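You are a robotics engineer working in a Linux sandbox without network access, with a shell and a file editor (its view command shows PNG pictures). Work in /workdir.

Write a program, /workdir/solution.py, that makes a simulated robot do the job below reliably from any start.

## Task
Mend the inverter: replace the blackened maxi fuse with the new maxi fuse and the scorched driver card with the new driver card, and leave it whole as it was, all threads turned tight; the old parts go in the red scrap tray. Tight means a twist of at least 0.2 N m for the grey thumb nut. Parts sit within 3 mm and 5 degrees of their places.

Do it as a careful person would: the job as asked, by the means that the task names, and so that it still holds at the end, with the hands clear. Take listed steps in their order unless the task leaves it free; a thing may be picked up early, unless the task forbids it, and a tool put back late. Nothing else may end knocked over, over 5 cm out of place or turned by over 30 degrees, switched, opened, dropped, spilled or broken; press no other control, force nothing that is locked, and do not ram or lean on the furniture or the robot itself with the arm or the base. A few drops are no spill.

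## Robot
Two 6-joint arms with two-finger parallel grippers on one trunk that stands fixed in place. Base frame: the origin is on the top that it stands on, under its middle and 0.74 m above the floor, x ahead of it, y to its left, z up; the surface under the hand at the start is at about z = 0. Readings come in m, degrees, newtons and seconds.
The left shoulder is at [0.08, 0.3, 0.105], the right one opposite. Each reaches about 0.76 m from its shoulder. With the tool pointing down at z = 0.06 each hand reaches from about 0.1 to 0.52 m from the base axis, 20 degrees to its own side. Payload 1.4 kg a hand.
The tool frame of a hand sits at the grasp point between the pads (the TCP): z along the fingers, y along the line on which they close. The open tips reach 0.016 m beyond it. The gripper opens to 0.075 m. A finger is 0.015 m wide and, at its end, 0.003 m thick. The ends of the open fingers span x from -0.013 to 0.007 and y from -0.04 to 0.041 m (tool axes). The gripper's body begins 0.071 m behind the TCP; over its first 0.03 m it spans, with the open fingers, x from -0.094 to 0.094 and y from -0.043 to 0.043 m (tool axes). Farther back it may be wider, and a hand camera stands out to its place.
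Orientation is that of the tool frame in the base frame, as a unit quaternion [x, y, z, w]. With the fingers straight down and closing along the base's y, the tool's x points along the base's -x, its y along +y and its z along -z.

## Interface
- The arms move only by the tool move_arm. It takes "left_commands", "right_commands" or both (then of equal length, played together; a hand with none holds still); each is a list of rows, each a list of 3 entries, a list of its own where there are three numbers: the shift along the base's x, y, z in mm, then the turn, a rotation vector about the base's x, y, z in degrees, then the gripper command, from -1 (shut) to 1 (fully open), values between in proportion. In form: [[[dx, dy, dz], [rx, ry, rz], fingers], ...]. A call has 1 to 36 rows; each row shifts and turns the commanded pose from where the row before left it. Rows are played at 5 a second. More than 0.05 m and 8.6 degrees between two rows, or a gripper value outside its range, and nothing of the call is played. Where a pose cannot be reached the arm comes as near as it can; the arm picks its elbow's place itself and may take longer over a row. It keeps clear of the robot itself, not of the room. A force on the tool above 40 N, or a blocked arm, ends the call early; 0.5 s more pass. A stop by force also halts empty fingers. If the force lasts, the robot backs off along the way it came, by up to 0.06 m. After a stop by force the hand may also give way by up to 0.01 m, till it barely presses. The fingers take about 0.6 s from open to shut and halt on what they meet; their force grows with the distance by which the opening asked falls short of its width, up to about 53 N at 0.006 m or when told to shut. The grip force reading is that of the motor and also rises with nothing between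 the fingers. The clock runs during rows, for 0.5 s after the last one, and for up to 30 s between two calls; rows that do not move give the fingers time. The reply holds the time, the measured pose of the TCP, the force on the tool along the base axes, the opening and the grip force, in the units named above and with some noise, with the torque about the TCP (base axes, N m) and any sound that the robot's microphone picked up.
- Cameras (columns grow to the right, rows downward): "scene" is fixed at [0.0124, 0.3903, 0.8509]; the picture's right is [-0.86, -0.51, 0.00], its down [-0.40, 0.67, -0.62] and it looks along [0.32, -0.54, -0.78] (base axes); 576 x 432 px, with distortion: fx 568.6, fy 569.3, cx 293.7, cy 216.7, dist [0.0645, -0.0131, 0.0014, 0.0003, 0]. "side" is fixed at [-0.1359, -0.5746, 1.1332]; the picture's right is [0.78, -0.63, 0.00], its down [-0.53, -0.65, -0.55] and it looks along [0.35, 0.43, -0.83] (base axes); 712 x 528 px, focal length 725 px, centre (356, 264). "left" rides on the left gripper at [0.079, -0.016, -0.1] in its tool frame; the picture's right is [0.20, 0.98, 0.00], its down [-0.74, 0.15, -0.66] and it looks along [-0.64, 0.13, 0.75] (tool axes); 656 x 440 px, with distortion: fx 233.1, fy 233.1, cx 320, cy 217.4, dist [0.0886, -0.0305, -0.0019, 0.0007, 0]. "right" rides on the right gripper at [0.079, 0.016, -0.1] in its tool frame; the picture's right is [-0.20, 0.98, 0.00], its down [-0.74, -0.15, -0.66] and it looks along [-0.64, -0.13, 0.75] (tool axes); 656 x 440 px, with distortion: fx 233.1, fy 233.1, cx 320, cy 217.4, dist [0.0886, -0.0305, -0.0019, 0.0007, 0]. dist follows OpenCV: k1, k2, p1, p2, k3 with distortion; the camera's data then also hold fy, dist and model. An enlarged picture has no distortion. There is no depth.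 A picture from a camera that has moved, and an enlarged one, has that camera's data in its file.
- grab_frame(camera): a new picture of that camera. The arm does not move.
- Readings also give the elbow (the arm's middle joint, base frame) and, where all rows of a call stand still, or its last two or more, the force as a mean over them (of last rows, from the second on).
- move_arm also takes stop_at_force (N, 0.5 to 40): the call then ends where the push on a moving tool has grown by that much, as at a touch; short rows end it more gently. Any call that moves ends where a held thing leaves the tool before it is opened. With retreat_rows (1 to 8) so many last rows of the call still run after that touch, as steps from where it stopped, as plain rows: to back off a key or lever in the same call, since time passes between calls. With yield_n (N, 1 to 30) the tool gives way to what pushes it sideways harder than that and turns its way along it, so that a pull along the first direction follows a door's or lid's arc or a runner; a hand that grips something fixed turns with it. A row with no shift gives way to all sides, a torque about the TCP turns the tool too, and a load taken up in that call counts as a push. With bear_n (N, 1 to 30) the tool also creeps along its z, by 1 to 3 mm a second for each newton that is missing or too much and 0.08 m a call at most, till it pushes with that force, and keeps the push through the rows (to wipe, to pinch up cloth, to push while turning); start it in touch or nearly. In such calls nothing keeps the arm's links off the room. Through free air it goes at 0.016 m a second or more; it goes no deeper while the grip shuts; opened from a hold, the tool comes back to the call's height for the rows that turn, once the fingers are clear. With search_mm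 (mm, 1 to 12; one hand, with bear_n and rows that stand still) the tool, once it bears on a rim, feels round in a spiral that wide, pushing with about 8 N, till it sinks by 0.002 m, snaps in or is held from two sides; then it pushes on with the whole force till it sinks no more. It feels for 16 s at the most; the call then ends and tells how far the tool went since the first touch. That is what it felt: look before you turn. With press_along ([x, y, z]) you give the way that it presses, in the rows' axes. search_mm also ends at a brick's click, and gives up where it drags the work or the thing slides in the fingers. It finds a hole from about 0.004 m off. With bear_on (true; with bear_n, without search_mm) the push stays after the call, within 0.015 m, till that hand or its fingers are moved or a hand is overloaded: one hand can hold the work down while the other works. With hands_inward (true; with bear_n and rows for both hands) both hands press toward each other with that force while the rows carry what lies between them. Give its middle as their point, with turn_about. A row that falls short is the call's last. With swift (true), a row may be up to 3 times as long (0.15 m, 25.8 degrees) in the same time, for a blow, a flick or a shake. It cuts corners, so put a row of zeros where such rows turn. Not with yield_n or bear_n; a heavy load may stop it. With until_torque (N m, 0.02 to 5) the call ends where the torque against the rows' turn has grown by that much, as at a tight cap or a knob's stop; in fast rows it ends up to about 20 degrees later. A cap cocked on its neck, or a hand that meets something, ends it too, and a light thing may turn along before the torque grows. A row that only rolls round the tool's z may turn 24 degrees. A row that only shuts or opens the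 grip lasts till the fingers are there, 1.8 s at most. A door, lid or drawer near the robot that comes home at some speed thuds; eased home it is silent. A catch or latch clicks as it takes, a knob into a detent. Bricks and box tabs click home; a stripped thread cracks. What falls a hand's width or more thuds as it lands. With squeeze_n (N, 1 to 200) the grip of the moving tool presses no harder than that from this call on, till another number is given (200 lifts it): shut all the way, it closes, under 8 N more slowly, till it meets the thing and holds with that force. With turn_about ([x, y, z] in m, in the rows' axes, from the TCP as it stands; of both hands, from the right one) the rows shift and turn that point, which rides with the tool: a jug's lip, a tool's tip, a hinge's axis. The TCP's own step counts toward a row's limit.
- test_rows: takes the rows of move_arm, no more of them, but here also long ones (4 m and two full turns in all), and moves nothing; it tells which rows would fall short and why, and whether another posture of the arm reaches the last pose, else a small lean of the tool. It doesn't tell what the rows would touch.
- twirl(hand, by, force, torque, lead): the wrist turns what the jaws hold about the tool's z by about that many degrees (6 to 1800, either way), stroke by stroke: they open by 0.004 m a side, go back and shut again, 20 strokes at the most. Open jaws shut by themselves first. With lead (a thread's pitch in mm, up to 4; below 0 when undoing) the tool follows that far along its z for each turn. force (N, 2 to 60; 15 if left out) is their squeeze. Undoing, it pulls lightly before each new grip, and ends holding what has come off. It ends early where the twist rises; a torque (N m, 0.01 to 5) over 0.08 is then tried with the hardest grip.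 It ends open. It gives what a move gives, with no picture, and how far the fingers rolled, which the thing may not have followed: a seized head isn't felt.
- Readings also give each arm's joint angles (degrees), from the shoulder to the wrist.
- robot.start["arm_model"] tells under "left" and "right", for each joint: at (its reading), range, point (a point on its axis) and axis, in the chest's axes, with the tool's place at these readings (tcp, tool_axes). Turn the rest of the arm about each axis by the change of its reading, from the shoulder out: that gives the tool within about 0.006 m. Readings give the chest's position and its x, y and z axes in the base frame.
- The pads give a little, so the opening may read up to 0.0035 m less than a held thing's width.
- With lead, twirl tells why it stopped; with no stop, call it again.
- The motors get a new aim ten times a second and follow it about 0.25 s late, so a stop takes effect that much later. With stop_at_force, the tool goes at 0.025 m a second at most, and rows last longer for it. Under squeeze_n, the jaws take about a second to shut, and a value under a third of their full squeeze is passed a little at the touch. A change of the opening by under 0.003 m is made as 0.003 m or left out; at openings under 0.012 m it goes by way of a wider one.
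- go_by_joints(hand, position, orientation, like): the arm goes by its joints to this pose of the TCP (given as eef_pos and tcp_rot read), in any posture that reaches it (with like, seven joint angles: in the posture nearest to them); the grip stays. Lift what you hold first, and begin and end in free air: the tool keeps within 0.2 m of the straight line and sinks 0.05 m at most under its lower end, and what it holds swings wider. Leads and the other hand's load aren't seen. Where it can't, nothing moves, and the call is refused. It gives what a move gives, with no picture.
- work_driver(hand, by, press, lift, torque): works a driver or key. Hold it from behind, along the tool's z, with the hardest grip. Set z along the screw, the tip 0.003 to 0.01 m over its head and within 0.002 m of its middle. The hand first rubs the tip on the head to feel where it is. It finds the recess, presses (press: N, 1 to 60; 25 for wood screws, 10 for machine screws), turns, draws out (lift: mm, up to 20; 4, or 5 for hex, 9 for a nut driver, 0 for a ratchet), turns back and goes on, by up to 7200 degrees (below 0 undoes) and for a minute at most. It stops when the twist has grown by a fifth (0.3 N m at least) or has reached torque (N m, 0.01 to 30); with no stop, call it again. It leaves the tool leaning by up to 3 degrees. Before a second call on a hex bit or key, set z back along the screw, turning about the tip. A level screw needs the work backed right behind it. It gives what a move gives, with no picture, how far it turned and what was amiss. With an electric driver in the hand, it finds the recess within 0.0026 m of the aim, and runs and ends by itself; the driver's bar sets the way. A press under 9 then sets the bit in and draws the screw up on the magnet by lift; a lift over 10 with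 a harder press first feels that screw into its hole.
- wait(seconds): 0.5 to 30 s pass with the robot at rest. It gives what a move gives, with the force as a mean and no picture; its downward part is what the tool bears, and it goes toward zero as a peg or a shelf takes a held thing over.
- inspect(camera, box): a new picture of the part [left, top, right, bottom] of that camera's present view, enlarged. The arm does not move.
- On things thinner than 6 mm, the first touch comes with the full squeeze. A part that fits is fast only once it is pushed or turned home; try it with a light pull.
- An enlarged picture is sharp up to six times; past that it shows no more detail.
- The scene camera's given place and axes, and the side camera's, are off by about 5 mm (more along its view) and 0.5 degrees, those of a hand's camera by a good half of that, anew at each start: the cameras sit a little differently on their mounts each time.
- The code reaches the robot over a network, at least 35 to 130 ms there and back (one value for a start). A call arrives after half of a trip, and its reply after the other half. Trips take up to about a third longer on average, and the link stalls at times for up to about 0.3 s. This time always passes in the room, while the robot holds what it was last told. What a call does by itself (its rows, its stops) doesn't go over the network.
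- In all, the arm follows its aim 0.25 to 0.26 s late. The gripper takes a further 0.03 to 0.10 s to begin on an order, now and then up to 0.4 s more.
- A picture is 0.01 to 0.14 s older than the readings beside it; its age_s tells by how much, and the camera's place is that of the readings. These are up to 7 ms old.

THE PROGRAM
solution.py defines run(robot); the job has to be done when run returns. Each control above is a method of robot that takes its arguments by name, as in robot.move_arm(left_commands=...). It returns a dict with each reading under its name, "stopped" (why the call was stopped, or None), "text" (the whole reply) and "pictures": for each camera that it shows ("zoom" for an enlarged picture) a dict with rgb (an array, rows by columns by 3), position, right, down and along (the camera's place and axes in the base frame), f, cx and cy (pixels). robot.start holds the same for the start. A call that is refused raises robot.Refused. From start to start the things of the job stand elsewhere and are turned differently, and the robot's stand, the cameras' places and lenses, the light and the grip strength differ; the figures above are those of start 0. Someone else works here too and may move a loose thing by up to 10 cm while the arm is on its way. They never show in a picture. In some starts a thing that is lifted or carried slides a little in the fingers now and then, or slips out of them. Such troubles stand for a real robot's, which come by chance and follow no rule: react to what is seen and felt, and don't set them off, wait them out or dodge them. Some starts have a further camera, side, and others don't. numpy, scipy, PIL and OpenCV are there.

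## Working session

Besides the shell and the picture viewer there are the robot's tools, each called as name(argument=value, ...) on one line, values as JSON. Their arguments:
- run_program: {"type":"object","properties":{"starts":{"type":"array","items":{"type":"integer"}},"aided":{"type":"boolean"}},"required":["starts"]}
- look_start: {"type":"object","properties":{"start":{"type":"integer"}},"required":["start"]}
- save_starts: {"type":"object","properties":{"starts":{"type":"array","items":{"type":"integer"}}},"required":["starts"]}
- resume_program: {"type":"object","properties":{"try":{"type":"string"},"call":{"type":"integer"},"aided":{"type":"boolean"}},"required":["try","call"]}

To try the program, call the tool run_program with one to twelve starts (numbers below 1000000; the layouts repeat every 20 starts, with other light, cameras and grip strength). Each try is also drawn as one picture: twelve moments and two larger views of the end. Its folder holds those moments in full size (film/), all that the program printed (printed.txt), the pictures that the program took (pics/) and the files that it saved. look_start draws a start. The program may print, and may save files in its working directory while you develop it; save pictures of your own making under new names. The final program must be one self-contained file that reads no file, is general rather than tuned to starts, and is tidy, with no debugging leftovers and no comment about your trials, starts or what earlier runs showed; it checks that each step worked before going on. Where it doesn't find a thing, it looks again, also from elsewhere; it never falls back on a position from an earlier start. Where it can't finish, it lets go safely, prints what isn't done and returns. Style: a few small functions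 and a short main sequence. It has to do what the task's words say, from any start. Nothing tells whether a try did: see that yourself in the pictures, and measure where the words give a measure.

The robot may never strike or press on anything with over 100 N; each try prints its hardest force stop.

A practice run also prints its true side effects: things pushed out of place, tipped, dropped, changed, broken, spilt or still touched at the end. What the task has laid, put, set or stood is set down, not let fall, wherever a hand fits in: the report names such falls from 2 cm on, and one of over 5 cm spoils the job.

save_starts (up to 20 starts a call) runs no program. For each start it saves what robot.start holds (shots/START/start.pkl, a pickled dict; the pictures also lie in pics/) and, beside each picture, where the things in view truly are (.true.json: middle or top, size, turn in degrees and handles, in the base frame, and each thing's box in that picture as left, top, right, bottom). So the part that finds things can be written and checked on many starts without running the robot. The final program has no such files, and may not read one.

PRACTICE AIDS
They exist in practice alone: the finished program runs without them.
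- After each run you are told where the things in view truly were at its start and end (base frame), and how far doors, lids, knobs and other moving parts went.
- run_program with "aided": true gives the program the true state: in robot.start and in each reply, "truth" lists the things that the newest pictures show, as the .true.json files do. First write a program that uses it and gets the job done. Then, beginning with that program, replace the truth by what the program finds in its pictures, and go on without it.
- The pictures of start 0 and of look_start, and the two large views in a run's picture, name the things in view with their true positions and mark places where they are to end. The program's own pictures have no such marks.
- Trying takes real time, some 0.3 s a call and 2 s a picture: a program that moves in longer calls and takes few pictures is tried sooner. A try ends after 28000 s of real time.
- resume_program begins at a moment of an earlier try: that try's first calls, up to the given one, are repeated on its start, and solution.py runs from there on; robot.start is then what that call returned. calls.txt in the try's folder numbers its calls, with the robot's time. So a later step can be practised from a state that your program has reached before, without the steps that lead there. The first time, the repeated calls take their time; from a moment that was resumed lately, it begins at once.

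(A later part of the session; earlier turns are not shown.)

View /tmp/m.png

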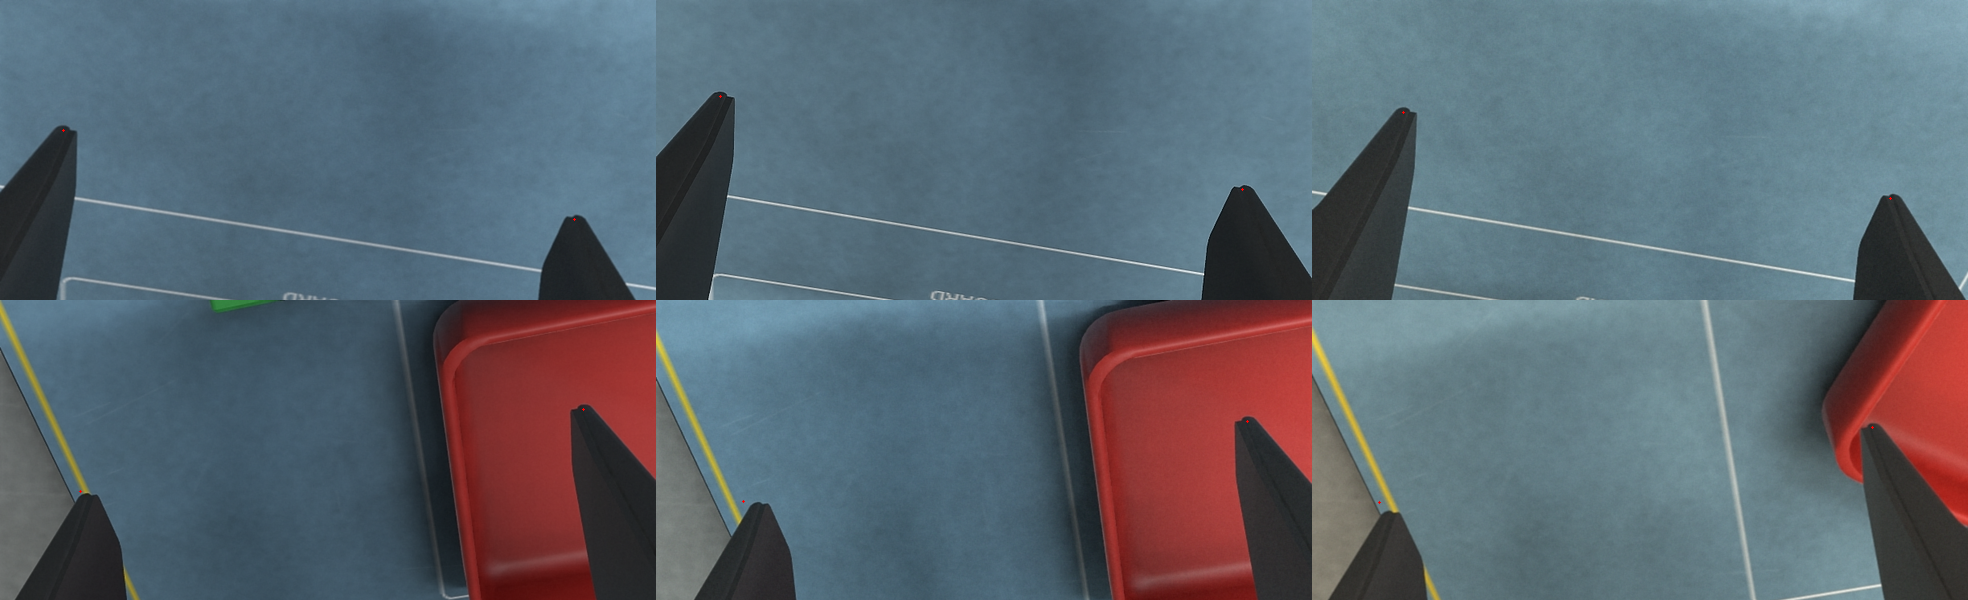

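```bash
cd /workdir && ls -la . dev runs && cat dev/core.py
```

```text
.:
total 64
drwxr-xr-x  7 agent agent  4096 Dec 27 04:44 .
drwxr-xr-x 22 root  root   4096 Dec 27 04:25 ..
drwxr-xr-x  2 agent agent  4096 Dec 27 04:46 dev
-rwxr-xr-x  1 agent agent   148 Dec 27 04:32 mk.sh
-rw-r--r--  1 agent agent   676 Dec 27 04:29 mont.py
drwxr-xr-x  2 agent agent  4096 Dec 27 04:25 pics
drwxr-xr-x  9 agent agent  4096 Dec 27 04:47 runs
drwxr-xr-x 22 agent agent  4096 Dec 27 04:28 shots
-rw-r--r--  1 agent agent 21490 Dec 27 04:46 solution.py
drwxr-xr-x  3 agent agent  4096 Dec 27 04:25 start0

dev:
total 72
drwxr-xr-x 2 agent agent  4096 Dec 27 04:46 .
drwxr-xr-x 7 agent agent  4096 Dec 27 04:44 ..
-rw-r--r-- 1 agent agent  2247 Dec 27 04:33 base0.py
-rw-r--r-- 1 agent agent 18435 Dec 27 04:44 core.py
-rw-r--r-- 1 agent agent  2130 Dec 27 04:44 dbg.py
-rw-r--r-- 1 agent agent  1124 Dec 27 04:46 dl.py
-rw-r--r-- 1 agent agent  1028 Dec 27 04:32 e1.py
-rw-r--r-- 1 agent agent  1148 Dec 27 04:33 e2.py
-rw-r--r-- 1 agent agent   732 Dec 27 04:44 e3.py
-rw-r--r-- 1 agent agent   925 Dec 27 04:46 e4.py
-rw-r--r-- 1 agent agent  3050 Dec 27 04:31 kin.py
-rw-r--r-- 1 agent agent   780 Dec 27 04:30 kin0.py
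-rw-r--r-- 1 agent agent  4330 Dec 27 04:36 vis0.py

runs:
total 36
drwxr-xr-x 9 agent agent 4096 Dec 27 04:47 .
drwxr-xr-x 7 agent agent 4096 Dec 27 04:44 ..
drwxr-xr-x 4 agent agent 4096 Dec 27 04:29 002_start9
drwxr-xr-x 4 agent agent 4096 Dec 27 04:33 003_start9
drwxr-xr-x 4 agent agent 4096 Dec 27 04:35 004_start9
drwxr-xr-x 4 agent agent 4096 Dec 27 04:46 005_start12
drwxr-xr-x 4 agent agent 4096 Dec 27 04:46 005_start4
drwxr-xr-x 4 agent agent 4096 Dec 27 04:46 005_start5
drwxr-xr-x 4 agent agent 4096 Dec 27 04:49 006_start4
import cv2
import numpy as np
from scipy.spatial.transform import Rotation

# ---------------------------------------------------------------- geometry (mm, degrees)

X, Y, Z = np.eye(3)


def turn(vector):
    return cv2.Rodrigues(np.radians(np.array(vector, float)))[0]


def angles(rotation):
    return np.degrees(Rotation.from_matrix(rotation).as_rotvec())


def pose(place=(0, 0, 0), rotation=np.eye(3)):
    result = np.eye(4)
    result[:3, :3], result[:3, 3] = rotation, place
    return result


def twist(six):
    return pose(six[:3], turn(six[3:]))


def untwist(frame):
    return np.r_[frame[:3, 3], angles(frame[:3, :3])]


def inv(frame):
    return pose(-frame[:3, :3].T @ frame[:3, 3], frame[:3, :3].T)


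def apply(frame, points):
    return np.asarray(points, float) @ frame[:3, :3].T + frame[:3, 3]


def shifted(frame, by):
    return pose(frame[:3, 3] + by, frame[:3, :3])


def tool(place, yaw=0, pitch=0):
    """Fingers down with the camera behind them, leaned forward by pitch, then headed along yaw."""
    return pose(place, turn(Z * yaw) @ turn(Y * (180 - pitch)))


def heading(vector):
    return np.degrees(np.arctan2(vector[1], vector[0]))


def wrap(angle, period=360):
    return (angle + period / 2) % period - period / 2


norm = np.linalg.norm

# ---------------------------------------------------------------- the arm's kinematics

LOW = np.array([-148, -88, 2, -88, 2, -118.])
HIGH = np.array([173, 118, 175, 88, 178, 118.])
UPPER_ARM, FOREARM, WRIST, TOOL = 264., np.array([245., 0, 60]), 74., np.array([44, 0, 166.4])
DEAD_BAND = np.array([.5, .6, .7, .8, .8, .8])


def forward(side, q):
    """Tool pose in the frame of the arm's foot; side is 1 for the right arm and -1 for the left."""
    rotation = turn(Z * side * q[0])
    place = rotation @ (20 * X)
    for pitch, link in ((q[1], UPPER_ARM * Z), (q[2] - 90, FOREARM), (q[3], WRIST * X)):
        rotation = rotation @ turn(Y * pitch)
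        place = place + rotation @ link
    rotation = rotation @ turn(Z * side * (90 - q[4])) @ turn(X * side * q[5]) @ turn(Y * 90)
    return pose(place + rotation @ TOOL, rotation)


def inverse(side, frame):
    """Joint angles for a tool pose; beyond the arm's length the elbow is put outside its range."""
    wrist = apply(frame, -TOOL)
    yaw = heading(wrist)
    local = turn(-Z * yaw) @ frame[:3, :3]
    pitch = np.degrees(np.arctan2(-local[2, 2], local[0, 2]))
    bend = np.degrees(np.arcsin(np.clip(local[1, 2], -1, 1)))
    joint = np.array([norm(wrist[:2]) - 20, 0, wrist[2]]) - turn(Y * pitch) @ (WRIST * X)
    cosine = (UPPER_ARM ** 2 + joint @ joint - FOREARM @ FOREARM) / (2 * UPPER_ARM * norm(joint))
    shoulder = np.degrees(np.arctan2(joint[0], joint[2]) - np.arccos(np.clip(cosine, -1, 1)))
    fore = joint - turn(Y * shoulder) @ (UPPER_ARM * Z)
    slope = np.degrees(np.arctan2(FOREARM[2], FOREARM[0]) - np.arctan2(fore[2], fore[0]))
    rest = (turn(Y * pitch) @ turn(Z * bend)).T @ local
    elbow = slope - shoulder + 90 - 1000 * max(0, abs(cosine) - 1)
    return np.array([side * yaw, shoulder, elbow, wrap(pitch - slope), 90 - side * bend, side * heading(rest[1:, 1])])


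def margin(q):
    return min((q - LOW).min(), (HIGH - q).min())

# ---------------------------------------------------------------- pictures


class Picture:
    def __init__(self, data):
        self.rgb = data['rgb'].astype(np.float32)
        self.size = np.array(self.rgb.shape[1::-1])
        self.focal = np.array([data['f'], data.get('fy', data['f'])])
        self.centre = np.array([data['cx'], data['cy']])
        self.dist = np.array(data.get('dist', np.zeros(5)), float)
        axes = Rotation.from_matrix(np.array([data['right'], data['down'], data['along']]).T)
        self.frame = pose(1000 * np.array(data['position']), axes.as_matrix())

    def pixels(self, local):
        depth = np.maximum(local[..., 2], 1e-3)
        x, y = np.clip(local[..., 0] / depth, -3, 3), np.clip(local[..., 1] / depth, -3, 3)
        k1, k2, p1, p2 = self.dist[:4]
        r = np.minimum(x * x + y * y, 3)
        k = 1 + k1 * r + k2 * r * r
        return np.stack([x * k + 2 * p1 * x * y + p2 * (r + 2 * x * x),
                         y * k + 2 * p2 * x * y + p1 * (r + 2 * y * y)], -1) * self.focal + self.centre

    def project(self, points):
        return self.pixels(apply(inv(self.frame), points))

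    def inside(self, pixels, border=3):
        return ((pixels > border) & (pixels < self.size - 1 - border)).all(-1)

    def rays(self, pixels):
        flat = (np.reshape(pixels, (-1, 1, 2)).astype(float) - self.centre) / self.focal
        flat = cv2.undistortPoints(flat, np.eye(3), self.dist)[:, 0]
        return np.c_[flat, np.ones(len(flat))]

    def on_level(self, pixels, height):
        rays = self.rays(pixels) @ self.frame[:3, :3].T
        return self.frame[:3, 3] + rays * ((height - self.frame[2, 3]) / rays[:, 2])[:, None]


def sample(image, pixels):
    pixels = pixels.astype(np.float32)
    return cv2.remap(image, pixels[..., 0], pixels[..., 1], cv2.INTER_LINEAR)


def blur(image, sigma):
    return cv2.GaussianBlur(image, (0, 0), sigma)

# ---------------------------------------------------------------- fitting wire models to pictures


def line(start, end, step=2., trim=0.):
    """Points along a line, each with the line's direction."""
    start, end = np.array(start, float), np.array(end, float)
    length = norm(end - start)
    count = max(1, int((length - 2 * trim) / step))
    along = trim + (np.arange(count) + .5) * (length - 2 * trim) / count
    return np.c_[start + along[:, None] * (end - start) / length, np.tile((end - start) / length, (count, 1))]


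def rectangle(x0, x1, y0, y1, z, step=2., trim=0.):
    corners = [(x0, y0, z), (x1, y0, z), (x1, y1, z), (x0, y1, z)]
    return np.vstack([line(corners[k - 1], corners[k], step, trim) for k in range(4)])


def circle(centre, radius, count=24):
    angle = np.arange(count) * 2 * np.pi / count
    return np.c_[centre + radius * np.c_[np.cos(angle), np.sin(angle), 0 * angle],
                 -np.sin(angle), np.cos(angle), 0 * angle]


def outline(picture, view, wires):
    """Where the wires fall in the picture, their normals there, and which are in view."""
    local = apply(view, wires[:, :3])
    pixels = picture.pixels(local)
    along = picture.pixels(local + .3 * wires[:, 3:6] @ view[:3, :3].T) - pixels
    along /= norm(along, axis=1, keepdims=True) + 1e-9
    seen = picture.inside(pixels) & (local[:, 2] > 20) & (norm(local[:, :2], axis=1) < 1.7 * local[:, 2])
    return pixels, along[:, ::-1] * [-1, 1], seen


def peaks(profile, offsets, least):
    """Offset of each row's best peak, nearer ones preferred, and whether it is strong enough."""
    rows = np.arange(len(profile))
    best = np.argmax(profile * (1 - .4 * abs(offsets) / offsets[-1]), 1)
    inner = np.clip(best, 2, len(offsets) - 3)
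    before, peak, after = profile[rows, inner - 2], profile[rows, inner], profile[rows, inner + 2]
    fine = np.clip((before - after) / np.minimum(before - 2 * peak + after, -1e-6), -2, 2)
    return offsets[inner] + fine * (offsets[1] - offsets[0]), (best == inner) & (peak > least) & (before * after > 0)


def fit(picture, start, spread, match, reaches, noise=.5):
    """Refine a model's pose in the camera frame. spread is the covariance of a twist in the model's axes.

    match(view, reach) gives model points, the pixels that they were found at, and the normals there.
    Returns the twist, its covariance and the number of points that agree.
    """
    prior, change = np.linalg.inv(spread), np.zeros(6)
    for reach in reaches:
        points, found, normals = match(start @ twist(change), reach)
        scale = max(reach / 5, noise)

        def misses(six):
            return ((picture.pixels(apply(start @ twist(six), points)) - found) * normals).sum(1)

        for _ in range(4):
            miss = misses(change)
            slopes = np.stack([(misses(change + 1e-3 * unit) - miss) / 1e-3 for unit in np.eye(6)], 1)
            weights = 1 / (scale * (1 + (miss / scale) ** 2)) ** 2
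            information = slopes.T @ (slopes * weights[:, None]) + prior
            change = change - np.linalg.solve(information, slopes.T @ (weights * miss) + prior @ change)
    return change, np.linalg.inv(information), int((abs(miss) < 1.5 * scale).sum())


BOARD_LINES = np.vstack(
    [rectangle(*sides, 8, 4, 6) for sides in ((-110, 210, -380, 380), (-80, 56, 142, 348), (86, 190, 167, 323),
                                             (-20, 84, -287, -143), (-79, -45, -273, -137))]
    + [circle((118, y, 8), 15) for y in (-84, -28, 28, 84)])


def painted_lines(picture):
    """How much each pixel looks like a light line on the blue board."""
    smooth = blur(picture.rgb, .6)
    width = 2 * int(picture.focal[0] / 75) + 1
    ground = cv2.morphologyEx(smooth, cv2.MORPH_OPEN, np.ones((width, width), np.uint8))
    red, green, blue = ground.transpose(2, 0, 1) + 1
    board = (red < .93 * green) & (red > .5 * green) & (blue > .98 * green) & (blue < 1.35 * green) & (green > 45)
    return (smooth[..., 0] - red + 1) / (green + 20) * cv2.dilate(board.astype(np.uint8), None)


def match_board(picture, lines, origin):
    wires = BOARD_LINES.copy()
    wires[:, :3], wires[:, 3:] = apply(origin, wires[:, :3]), wires[:, 3:] @ origin[:3, :3].T
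    border = (abs(BOARD_LINES[:, 0] - 50) == 160) | (abs(BOARD_LINES[:, 1]) == 380)

    def match(view, reach):
        pixels, normals, seen = outline(picture, view, wires)
        aside = picture.pixels(apply(view, wires[:, :3] + np.cross(wires[:, 3:], origin[:3, 2]))) - pixels
        if reach < 4:
            seen &= abs((aside * normals).sum(1)) > np.where(border, .75, .35)
        offsets = np.arange(-reach, reach + .1, .5)
        offset, strong = peaks(sample(lines, pixels[:, None] + normals[:, None] * offsets[:, None]), offsets, .07)
        return wires[seen & strong, :3], (pixels + normals * offset[:, None])[seen & strong], normals[seen & strong]
    return match


def likely_turns(picture, lines, span):
    """Turns of the camera that lay the board's lines best on those in the picture."""
    nearness = np.exp(-cv2.distanceTransform((lines < .12).astype(np.uint8), cv2.DIST_L2, 3) ** 2 / 18)
    view = inv(picture.frame)
    local = apply(view, BOARD_LINES[outline(picture, view, BOARD_LINES)[2], :3][::3])
    steps = np.arange(-span, span + .1)
    turns = Rotation.from_rotvec(np.stack(np.meshgrid(steps, steps, steps[::2]), -1).reshape(-1, 3), degrees=True)
    score = sample(nearness, picture.pixels(local @ turns.as_matrix())).sum(1)
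    return [pose(rotation=turns[k].as_matrix()) for k in np.argsort(-score)[:6]]

# ---------------------------------------------------------------- a hand


class Failed(Exception):
    """A step that did not work."""


class Hand:
    """One arm, moved by true poses in the inverter's frame.

    The motors' readings are mapped to true poses by a Kalman filter that each picture of the board updates. Its
    state is the joints' offsets, a twist at the foot, a twist at the tool, and a local twist that fades with travel.
    """
    SPREAD = np.r_[[2.5] * 6, 10, 10, 5, 1, 1, 1.5, 3, 3, 4, .5, .5, .5, 1.2, 1.2, 1.2, .25, .25, .25]

    def __init__(self, robot, name):
        self.robot, self.name, self.side = robot, name, 1 if name == 'right' else -1
        self.foot = pose((60, -300 * self.side, 105))
        self.placed = self.foot
        self.errors, self.doubt = np.zeros(24), np.diag(self.SPREAD ** 2)
        self.lead, self.grip, self.q = np.zeros(6), 1., None
        self.read(robot.start)
        self.lens = Picture(robot.start['pictures'][name])
        self.mount = inv(self.foot @ forward(self.side, self.q)) @ self.lens.frame

    def read(self, reply):
        self.reply = reply
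        reading = pose(1000 * np.array(reply[self.name + '_eef_pos']),
                       Rotation.from_quat(reply[self.name + '_tcp_rot']).as_matrix())
        before, self.q = self.q, inverse(self.side, inv(self.foot) @ reading)
        self.width = 1000 * reply[self.name + '_width']
        self.force = np.array(reply[self.name + '_wrist_force'])
        self.torque = np.array(reply[self.name + '_ft_torque'])
        if before is not None:
            keep = np.r_[np.ones(18), np.full(6, np.exp(-norm(self.q - before) / 120))]
            self.errors = self.errors * keep
            self.doubt = self.doubt * np.outer(keep, keep) + np.diag((1 - keep ** 2) * self.SPREAD ** 2)

    def true(self, q=None, errors=None):
        q, errors = self.q if q is None else q, self.errors if errors is None else errors
        arm = forward(self.side, q + errors[:6])
        return self.placed @ twist(errors[6:12]) @ arm @ twist(errors[12:18] + errors[18:])

    def joints(self, frame):
        arm = inv(self.placed @ twist(self.errors[6:12])) @ frame @ inv(twist(self.errors[12:18] + self.errors[18:]))
        return inverse(self.side, arm) - self.errors[:6]

    @property
    def place(self):
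        return self.true()[:3, 3]

    # ---- moving

    def rows(self, path):
        """Rows that draw the joints along a path, each command leading by the joint's dead band."""
        frames, lead, last = [forward(self.side, self.q + self.lead)], self.lead, self.q
        for q in path:
            lead = np.clip(lead + 12 * (q - last), -DEAD_BAND, DEAD_BAND)
            frames.append(forward(self.side, np.clip(q + lead, LOW, HIGH)))
            last = q
        self.aim = last + lead
        rows = []
        for before, after in zip(frames, frames[1:]):
            shift, rotation = after[:3, 3] - before[:3, 3], angles(after[:3, :3] @ before[:3, :3].T)
            parts = int(max(norm(shift) / 48, norm(rotation) / 8.4)) + 1
            rows += [[(shift / parts).tolist(), (rotation / parts).tolist(), self.grip]] * parts
        return rows

    def play(self, rows, **options):
        before = self.q
        for first in range(0, len(rows), 36):
            self.read(self.robot.move_arm(**{self.name + '_commands': rows[first:first + 36]}, **options))
            if self.reply['stopped']:
                break
        self.lead = np.clip(self.aim - self.q, -DEAD_BAND, DEAD_BAND)
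        return self.reply['stopped']

    def swing(self, frame, step=7.):
        """Travel through free air, joint by joint."""
        goal = np.clip(self.joints(frame), LOW + 2, HIGH - 2)
        count = int(max(abs(goal - self.q).max() / step, norm(frame[:3, 3] - self.place) / (5 * step))) + 1
        return self.play(self.rows(np.linspace(self.q, goal, count + 1)[1:]))

    def glide(self, frame, step=10., **options):
        """Move in a straight line, by about step mm a row."""
        start = self.true()
        shift, rotation = frame[:3, 3] - start[:3, 3], angles(frame[:3, :3] @ start[:3, :3].T)
        count = int(max(norm(shift), 2 * norm(rotation)) / step) + 1
        parts = np.arange(1, count + 1) / count
        path = [self.joints(pose(start[:3, 3] + part * shift, turn(part * rotation) @ start[:3, :3])) for part in parts]
        return self.play(self.rows(path), **options)

    def nudge(self, shift):
        """Shift the tool a little by the three big joints alone."""
        slopes = np.stack([self.true(self.q + .1 * unit)[:3, 3] - self.place for unit in np.eye(6)[:3]], 1) / .1
        return self.play(self.rows([self.q + np.r_[np.linalg.solve(slopes, shift), 0, 0, 0]]))

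    def settle(self, frame, within=.4, square=.6):
        for _ in range(10):
            if norm(angles(frame[:3, :3] @ self.true()[:3, :3].T)) > square:
                self.glide(frame)
            elif norm(frame[:3, 3] - self.place) > within:
                self.nudge(frame[:3, 3] - self.place)
            else:
                return True
        return False

    def jaws(self, width, squeeze=200):
        self.grip, self.aim = float(np.clip(width / 37.5 - 1, -1, 1)), self.q + self.lead
        self.play([[[0, 0, 0], [0, 0, 0], self.grip]] * 2, squeeze_n=squeeze)

    # ---- seeing

    def picture(self, box=None):
        reply = self.robot.grab_frame(camera=self.name) if box is None else self.robot.inspect(camera=self.name, box=box)
        picture = Picture(next(iter(reply['pictures'].values())))
        picture.frame = self.true() @ self.mount
        return picture

    def zoom(self, point, radius):
        """An enlarged picture of what lies within radius of a point."""
        self.lens.frame = self.true() @ self.mount
        half = np.clip(radius * self.lens.focal[0] / apply(inv(self.lens.frame), point)[2], 36, 215)
        half = half * self.lens.size / self.lens.size[1]
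        middle = np.clip(self.lens.project(point), half, self.lens.size - half)
        return self.picture([int(value) for value in np.r_[middle - half, middle + half]])

    def learn(self, change, covariance, slopes):
        """Take in a tool twist that a picture gave."""
        spread = slopes @ self.doubt @ slopes.T
        gain = self.doubt @ slopes.T @ np.linalg.inv(spread)
        wanted = self.true() @ twist(change)
        for _ in range(3):
            self.errors = self.errors + gain @ untwist(inv(self.true()) @ wanted)
        self.doubt = self.doubt - gain @ (spread - covariance) @ gain.T

    def slopes(self):
        back = inv(self.true())
        return np.stack([untwist(back @ self.true(errors=self.errors + .01 * unit)) for unit in np.eye(24)], 1) / .01

    def locate(self):
        """Find the hand's true pose from the board's lines; returns the picture."""
        picture, slopes = self.picture(), self.slopes()
        lines, spread = painted_lines(picture), slopes @ self.doubt @ slopes.T
        starts = [np.eye(4)] + (likely_turns(picture, lines, 8) if spread[3:, 3:].trace() > 2 else [])
        fits = []
        for start in starts:
            frame = picture.frame @ start @ inv(self.mount)
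            change, covariance, count = fit(picture, inv(self.mount), spread, match_board(picture, lines, inv(frame)),
                                            (8, 5, 3, 2))
            fits.append((count, frame @ inv(twist(change)), covariance))
        self.count, frame, covariance = max(fits, key=lambda entry: entry[0])
        self.surprise = untwist(inv(self.true()) @ frame)
        if self.count > 60:
            self.learn(self.surprise, covariance, slopes)
        picture.frame = self.true() @ self.mount
        return picture
```

```bash
cd /workdir && cat dev/dbg.py dev/dl.py mk.sh mont.py; cat dev/e4.py; cat /tmp/a.py
```

```text
# ---- development only
import pickle, time
np.set_printoptions(precision=2, suppress=True, linewidth=200)
LOG = []
HANDS = {}
class Spy:
    def __init__(s, robot):
        s._r = robot; s.start = robot.start; s.Refused = robot.Refused; s.n = 0; s.tag = ''; s.last = robot.start
    def __getattr__(s, name):
        def call(**kw):
            r = getattr(s._r, name)(**kw); s.n += 1
            if 'time' in r: s.last = r
            e = {k: v for k, v in r.items() if k != 'pictures'}
            e['pics'] = {c: dict(p, rgb=cv2.imencode('.png', p['rgb'])[1].tobytes()) for c, p in r.get('pictures', {}).items()}
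            e.update(call=name, kw=kw, n=s.n, tag=s.tag, hands={k: dict(true=h.true(), mount=h.mount, q=h.q, width=h.width, errors=h.errors, lead=h.lead) for k, h in HANDS.items()})
            LOG.append(e)
            return r
        return call
def extra(r):
    return [l for l in r['text'].split('\n') if not l.startswith(('time', 'left_', 'right_', 'chest')) and 'allow a turn' not in l]
def show(h, note='', target=None):
    T = h.true(); s = f'{h.robot.n} {note} {h.name[0]} p{T[:3,3]} z{np.degrees(T[:2,2])}'
    if target is not None: s += f' e{(T[:3,3]-target[:3,3])} {angles(T[:3,:3]@target[:3,:3].T)}'
    print(s, 'F', h.force, 'T', h.torque, 'w %.1f' % h.width, h.reply[h.name+'_finger_force'], h.reply['stopped'] or '', extra(h.reply) or '')
def thing(robot, name):
    return [t for t in robot.last['truth'] if t['name'] == name]
def dump(robot):
    pickle.dump(LOG, open('log.pkl', 'wb'))
    pickle.dump({k: {a: b for a, b in h.__dict__.items() if a not in ('robot', 'lens', 'reply')} for k, h in HANDS.items()}, open('hands.pkl', 'wb'))
def setup(robot):
    robot = Spy(robot)
    c = np.array(thing(robot, 'inverter chassis')[0]['centre']) * 1000 - [0, 6, 0]
    world = pose((round(c[0] / 25) * 25, round(c[1] / 25) * 25, 0))
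    for n in ('left', 'right'):
        h = HANDS[n] = Hand(robot, n); h.placed = inv(world) @ h.foot
    return robot, HANDS['left'], HANDS['right']
def look(h, note='fix'):
    p = h.locate(); print(h.robot.n, note, h.name[0], h.count, h.surprise); return p
import pickle, numpy as np, cv2, glob, sys
sys.path.insert(0,'/workdir/dev')
def load(run):
    d=glob.glob(f'/workdir/runs/{run:03d}_*')[0]
    L=pickle.load(open(d+'/log.pkl','rb'))
    for e in L:
        for p in e.get('pics',{}).values():
            if isinstance(p.get('rgb'),bytes): p['rgb']=cv2.imdecode(np.frombuffer(p['rgb'],np.uint8),1)
    return L
def proj(p,X):
    R=np.array([p['right'],p['down'],p['along']]); U,_,V=np.linalg.svd(R); R=U@V
    c=(X-p['position'])@R.T; x=c[...,0]/c[...,2]; y=c[...,1]/c[...,2]
    if 'dist' in p:
        k1,k2,p1,p2,k3=p['dist']; r=x*x+y*y; k=1+k1*r+k2*r*r
        x,y=x*k+2*p1*x*y+p2*(r+2*x*x),y*k+p1*(r+2*y*y)+2*p2*x*y
    return np.stack([p['f']*x+p['cx'],p.get('fy',p['f'])*y+p['cy']],-1)
def save(name,rgb): cv2.imwrite(name,np.ascontiguousarray(rgb[...,::-1]))
def loadd(d):
    d=glob.glob(f'/workdir/runs/{d}*')[0]
    L=pickle.load(open(d+'/log.pkl','rb'))
    for e in L:
        for p in e.get('pics',{}).values():
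            p['rgb']=cv2.imdecode(np.frombuffer(p['rgb'],np.uint8),1)
    return L
np.set_printoptions(precision=2, suppress=True, linewidth=200)
#!/bin/bash
# usage: mk.sh files... -> solution.py
cd /workdir; : > solution.py
for f in "$@"; do sed '/^if __name__==/,$d' $f >> solution.py; done
import sys
from PIL import Image, ImageDraw
def mont(files,out,cols=3,w=None):
    ims=[Image.open(f).convert('RGB') for f in files]
    if w: ims=[im.resize((w,int(im.height*w/im.width)),Image.LANCZOS) for im in ims]
    W=max(i.width for i in ims);H=max(i.height for i in ims)
    rows=(len(ims)+cols-1)//cols
    M=Image.new('RGB',(W*cols,H*rows))
    d=ImageDraw.Draw(M)
    for k,im in enumerate(ims):
        M.paste(im,(W*(k%cols),H*(k//cols)))
        d.text((W*(k%cols)+3,H*(k//cols)+3),files[k].split('/')[-1],fill=(255,255,0))
    M.save(out)
if __name__=='__main__':
    cols=int(sys.argv[1]); w=int(sys.argv[2]) or None
    mont(sys.argv[3:],'/tmp/m.png',cols,w)
def run(robot):
    robot,L,R=setup(robot); h=L
    try:
        h.locate(); h.swing(tool((20,150,110),-45,0)); h.locate()
        c=h.q+h.lead
        def to(c2,still=2):
            nonlocal c
            a,b=forward(-1,c),forward(-1,c2); c=c2
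            h.aim=c
            h.play([[(b[:3,3]-a[:3,3]).tolist(),angles(b[:3,:3]@a[:3,:3].T).tolist(),1]]+[[[0,0,0],[0,0,0],1]]*still)
        c0=c.copy()
        for j in range(6):
            u=np.eye(6)[j]; to(c0-3*u); to(c0-1.6*u); to(c0+1.6*u,5)
            for a in list(np.arange(1.6,-1.7,-.4))+list(np.arange(-1.2,1.7,.4)):
                to(c0+a*u); robot.tag='j%d %.1f'%(j,a); h.picture([240,30,416,148]); robot.tag=''
            to(c0)
        # creep
        robot.tag='creep'
        for d in ([1,1,1,1,1,1],[-1,-1,-1,-1,-1,-1]):
            to(c0+3*np.array(d),0); to(c0,0)
            for k in range(5): h.play([[[0,0,0],[0,0,0],1]])
    finally: dump(robot)
import sys; sys.path.insert(0,'/workdir/dev')
from dl import *; from core import *
def tips(P,mount,w):
    out=[]
    v=blur(P.rgb,.8).max(2)
    for s in (-1,1):
        g=P.pixels(apply(inv(mount),[5,s*(w/2+1),16])).astype(int); r=45 if w>20 else 28
        x0,y0=max(g[0]-r,0),max(g[1]-45,0); pa=v[y0:g[1]+45,x0:g[0]+r]
        m=pa<(np.percentile(pa,4)+np.median(pa[:10]))/2
        n,lab,st,_=cv2.connectedComponentsWithStats(m.astype(np.uint8)); m=lab==1+st[1:,4].argmax()
        ys,xs=np.nonzero(m); k=np.argsort(ys,kind='stable')[:150]; k=ys<=ys[k].max()
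        wts=np.clip(150-np.cumsum(m.sum(1))+m.sum(1),0,m.sum(1))/np.maximum(m.sum(1),1)
        out.append([np.average(xs,weights=wts[ys])+x0,np.average(ys,weights=wts[ys])+y0])
    return np.array(out)
if __name__=='__main__':
  ims=[]
  for d in ('005_start12','005_start5','005_start4'):
    for h in ('left','right'):
        obs=[]
        for e in loadd(d):
            if e['tag']=='tips' and e['kw']['camera']==h:
                P=Picture(e['pics']['zoom']); hh=e['hands'][h]; t=tips(P,hh['mount'],hh['width']); obs.append((hh['width'],P.rays(t)))
                if hh['width']>70:
                    im=e['pics']['zoom']['rgb'].copy()
                    for q in t: cv2.circle(im,tuple(q.astype(int)),1,(255,0,0),-1)
                    ims.append(im[:300])
        from scipy.optimize import least_squares
        m=hh['mount']
        def f(v):
            R=turn([v[6],0,v[7]])@m[:3,:3]; r=[]
            for w,ry in obs:
                for k,s in enumerate((-1,1)):
                    c=(v[3*k:3*k+3]+[0,s*w/2,0])@R; r+=list((c[:2]/c[2]-ry[k,:2])*140)
            return r
        s=least_squares(f,[-74,16*h_ if (h_:=(1 if h=='left' else -1)) else 0,116]*2+[0,0]); print(d,h,[round(o[0],1) for o in obs],s.x[:3],s.x[3:6],'diff',s.x[3:6]-s.x[:3],'rot',s.x[6:],abs(s.fun).max().round(2),'mount',m[:3,3])
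  save('/tmp/m.png',np.vstack([np.hstack(ims[::2]),np.hstack(ims[1::2])]))
```

View /workdir/start0/pics/000_scene.png

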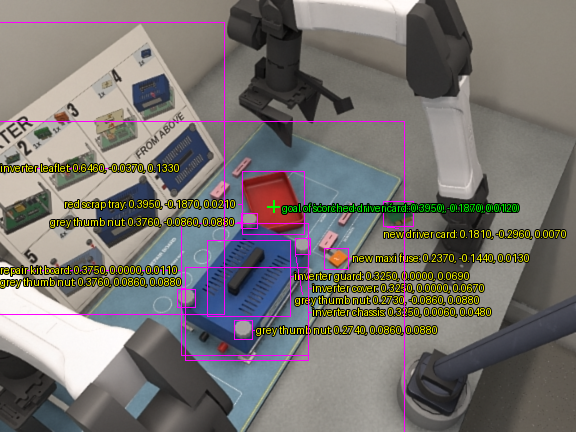

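```bash
cd /workdir && ls shots/4 shots/4/pics && cat shots/4/pics/*scene.true.json | head -c 5000
```

```text
shots/4:
pics
start.pkl

shots/4/pics:
000_left.json
000_left.png
000_left.true.json
000_right.json
000_right.png
000_right.true.json
000_scene.json
000_scene.png
000_scene.true.json
000_side.json
000_side.png
000_side.true.json
{"time_s": 0.0, "things": [{"name": "inverter guard", "centre": [0.325, 0.1, 0.069], "size": [0.14, 0.088, 0.012], "yaw": -90.0, "tilt": 0, "foot_top_z": [0.063, 0.075], "box": [224, 149, 275, 191]}, {"name": "inverter cover", "centre": [0.325, 0.1, 0.067], "size": [0.19, 0.12, 0.074], "yaw": -90.0, "tilt": 0, "foot_top_z": [0.03, 0.104], "box": [210, 140, 291, 203]}, {"name": "new maxi fuse", "centre": [0.151, -0.108, 0.005], "size": [0.029, 0.009, 0.034], "yaw": -124.0, "tilt": 90, "foot_top_z": [0.0, 0.009], "box": [304, 248, 319, 264]}, {"name": "new driver card", "centre": [0.128, -0.208, 0.004], "size": [0.05, 0.012, 0.04], "yaw": 93.0, "tilt": 80, "foot_top_z": [-0.005, 0.013], "box": [337, 264, 357, 282]}, {"name": "grey thumb nut", "centre": [0.274, 0.186, 0.088], "size": [0.026, 0.026, 0.017], "yaw": -90.0, "tilt": 0, "foot_top_z": [0.08, 0.097], "box": [205, 174, 217, 185]}, {"name": "grey thumb nut", "centre": [0.376, 0.186, 0.088], "size": [0.026, 0.026, 0.017], "yaw": -90.0, "tilt": 0, "foot_top_z": [0.08, 0.097], "box": [216, 135, 228, 147]}, {"name": "grey thumb nut", "centre": [0.273, 0.014, 0.088], "size": [0.026, 0.026, 0.017], "yaw": -90.0, "tilt": 0, "foot_top_z": [0.08, 0.097], "box": [272, 190, 283, 201]}, {"name": "grey thumb nut", "centre": [0.376, 0.014, 0.088], "size": [0.026, 0.026, 0.017], "yaw": -90.0, "tilt": 0, "foot_top_z": [0.08, 0.097], "box": [283, 151, 293, 163]}, {"name": "inv scrap", "top": [0.349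, -0.088, 0.012], "size": [0.124, 0.084], "yaw": -126.0}, {"name": "inverter chassis", "centre": [0.325, 0.106, 0.048], "size": [0.203, 0.12, 0.079], "yaw": -90.0, "tilt": 0, "foot_top_z": [0.008, 0.087], "box": [213, 148, 291, 205]}, {"name": "repair kit board", "centre": [0.375, 0.1, 0.011], "size": [0.77, 0.33, 0.022], "yaw": -90.0, "tilt": 0, "foot_top_z": [0.0, 0.022], "box": [132, 88, 399, 251]}, {"name": "red scrap tray", "centre": [0.349, -0.088, 0.021], "size": [0.13, 0.09, 0.025], "yaw": -126.0, "tilt": 0, "foot_top_z": [0.008, 0.033], "box": [295, 155, 349, 210]}, {"name": "inverter leaflet", "centre": [0.643, 0.1, 0.133], "size": [0.42, 0.193, 0.265], "yaw": -90.0, "tilt": 0, "foot_top_z": [0.0, 0.265], "box": [193, -3, 377, 118]}]}
```

```bash
cd /workdir && ls runs/002_start9/pics runs/003_start9/pics | head -70; ls runs/002_start9
```

```text
runs/002_start9/pics:
000_left.json
000_left.png
000_right.json
000_right.png
000_scene.json
000_scene.png
000_side.json
000_side.png
001_zoom.json
001_zoom.png
002_zoom.json
002_zoom.png
003_zoom.json
003_zoom.png
004_zoom.json
004_zoom.png
005_zoom.json
005_zoom.png
006_zoom.json
006_zoom.png
007_zoom.json
007_zoom.png
008_zoom.json
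008_zoom.png

runs/003_start9/pics:
000_left.json
000_left.png
000_right.json
000_right.png
000_scene.json
000_scene.png
000_side.json
000_side.png
060_left.json
060_left.png
063_zoom.json
063_zoom.png
065_zoom.json
065_zoom.png
067_zoom.json
067_zoom.png
069_zoom.json
069_zoom.png
070_left.json
070_left.png
076_left.json
076_left.png
077_zoom.json
077_zoom.png
078_scene.json
078_scene.png
079_right.json
079_right.png
calls.txt
film
film.png
pics
printed.txt
solution.py
```

```bash
cd /workdir && python3 mont.py 3 520 runs/002_start9/pics/00[1-6]_zoom.png runs/003_start9/pics/063_zoom.png runs/003_start9/pics/070_left.png runs/003_start9/pics/077_zoom.png
```

```text
(no output)
```

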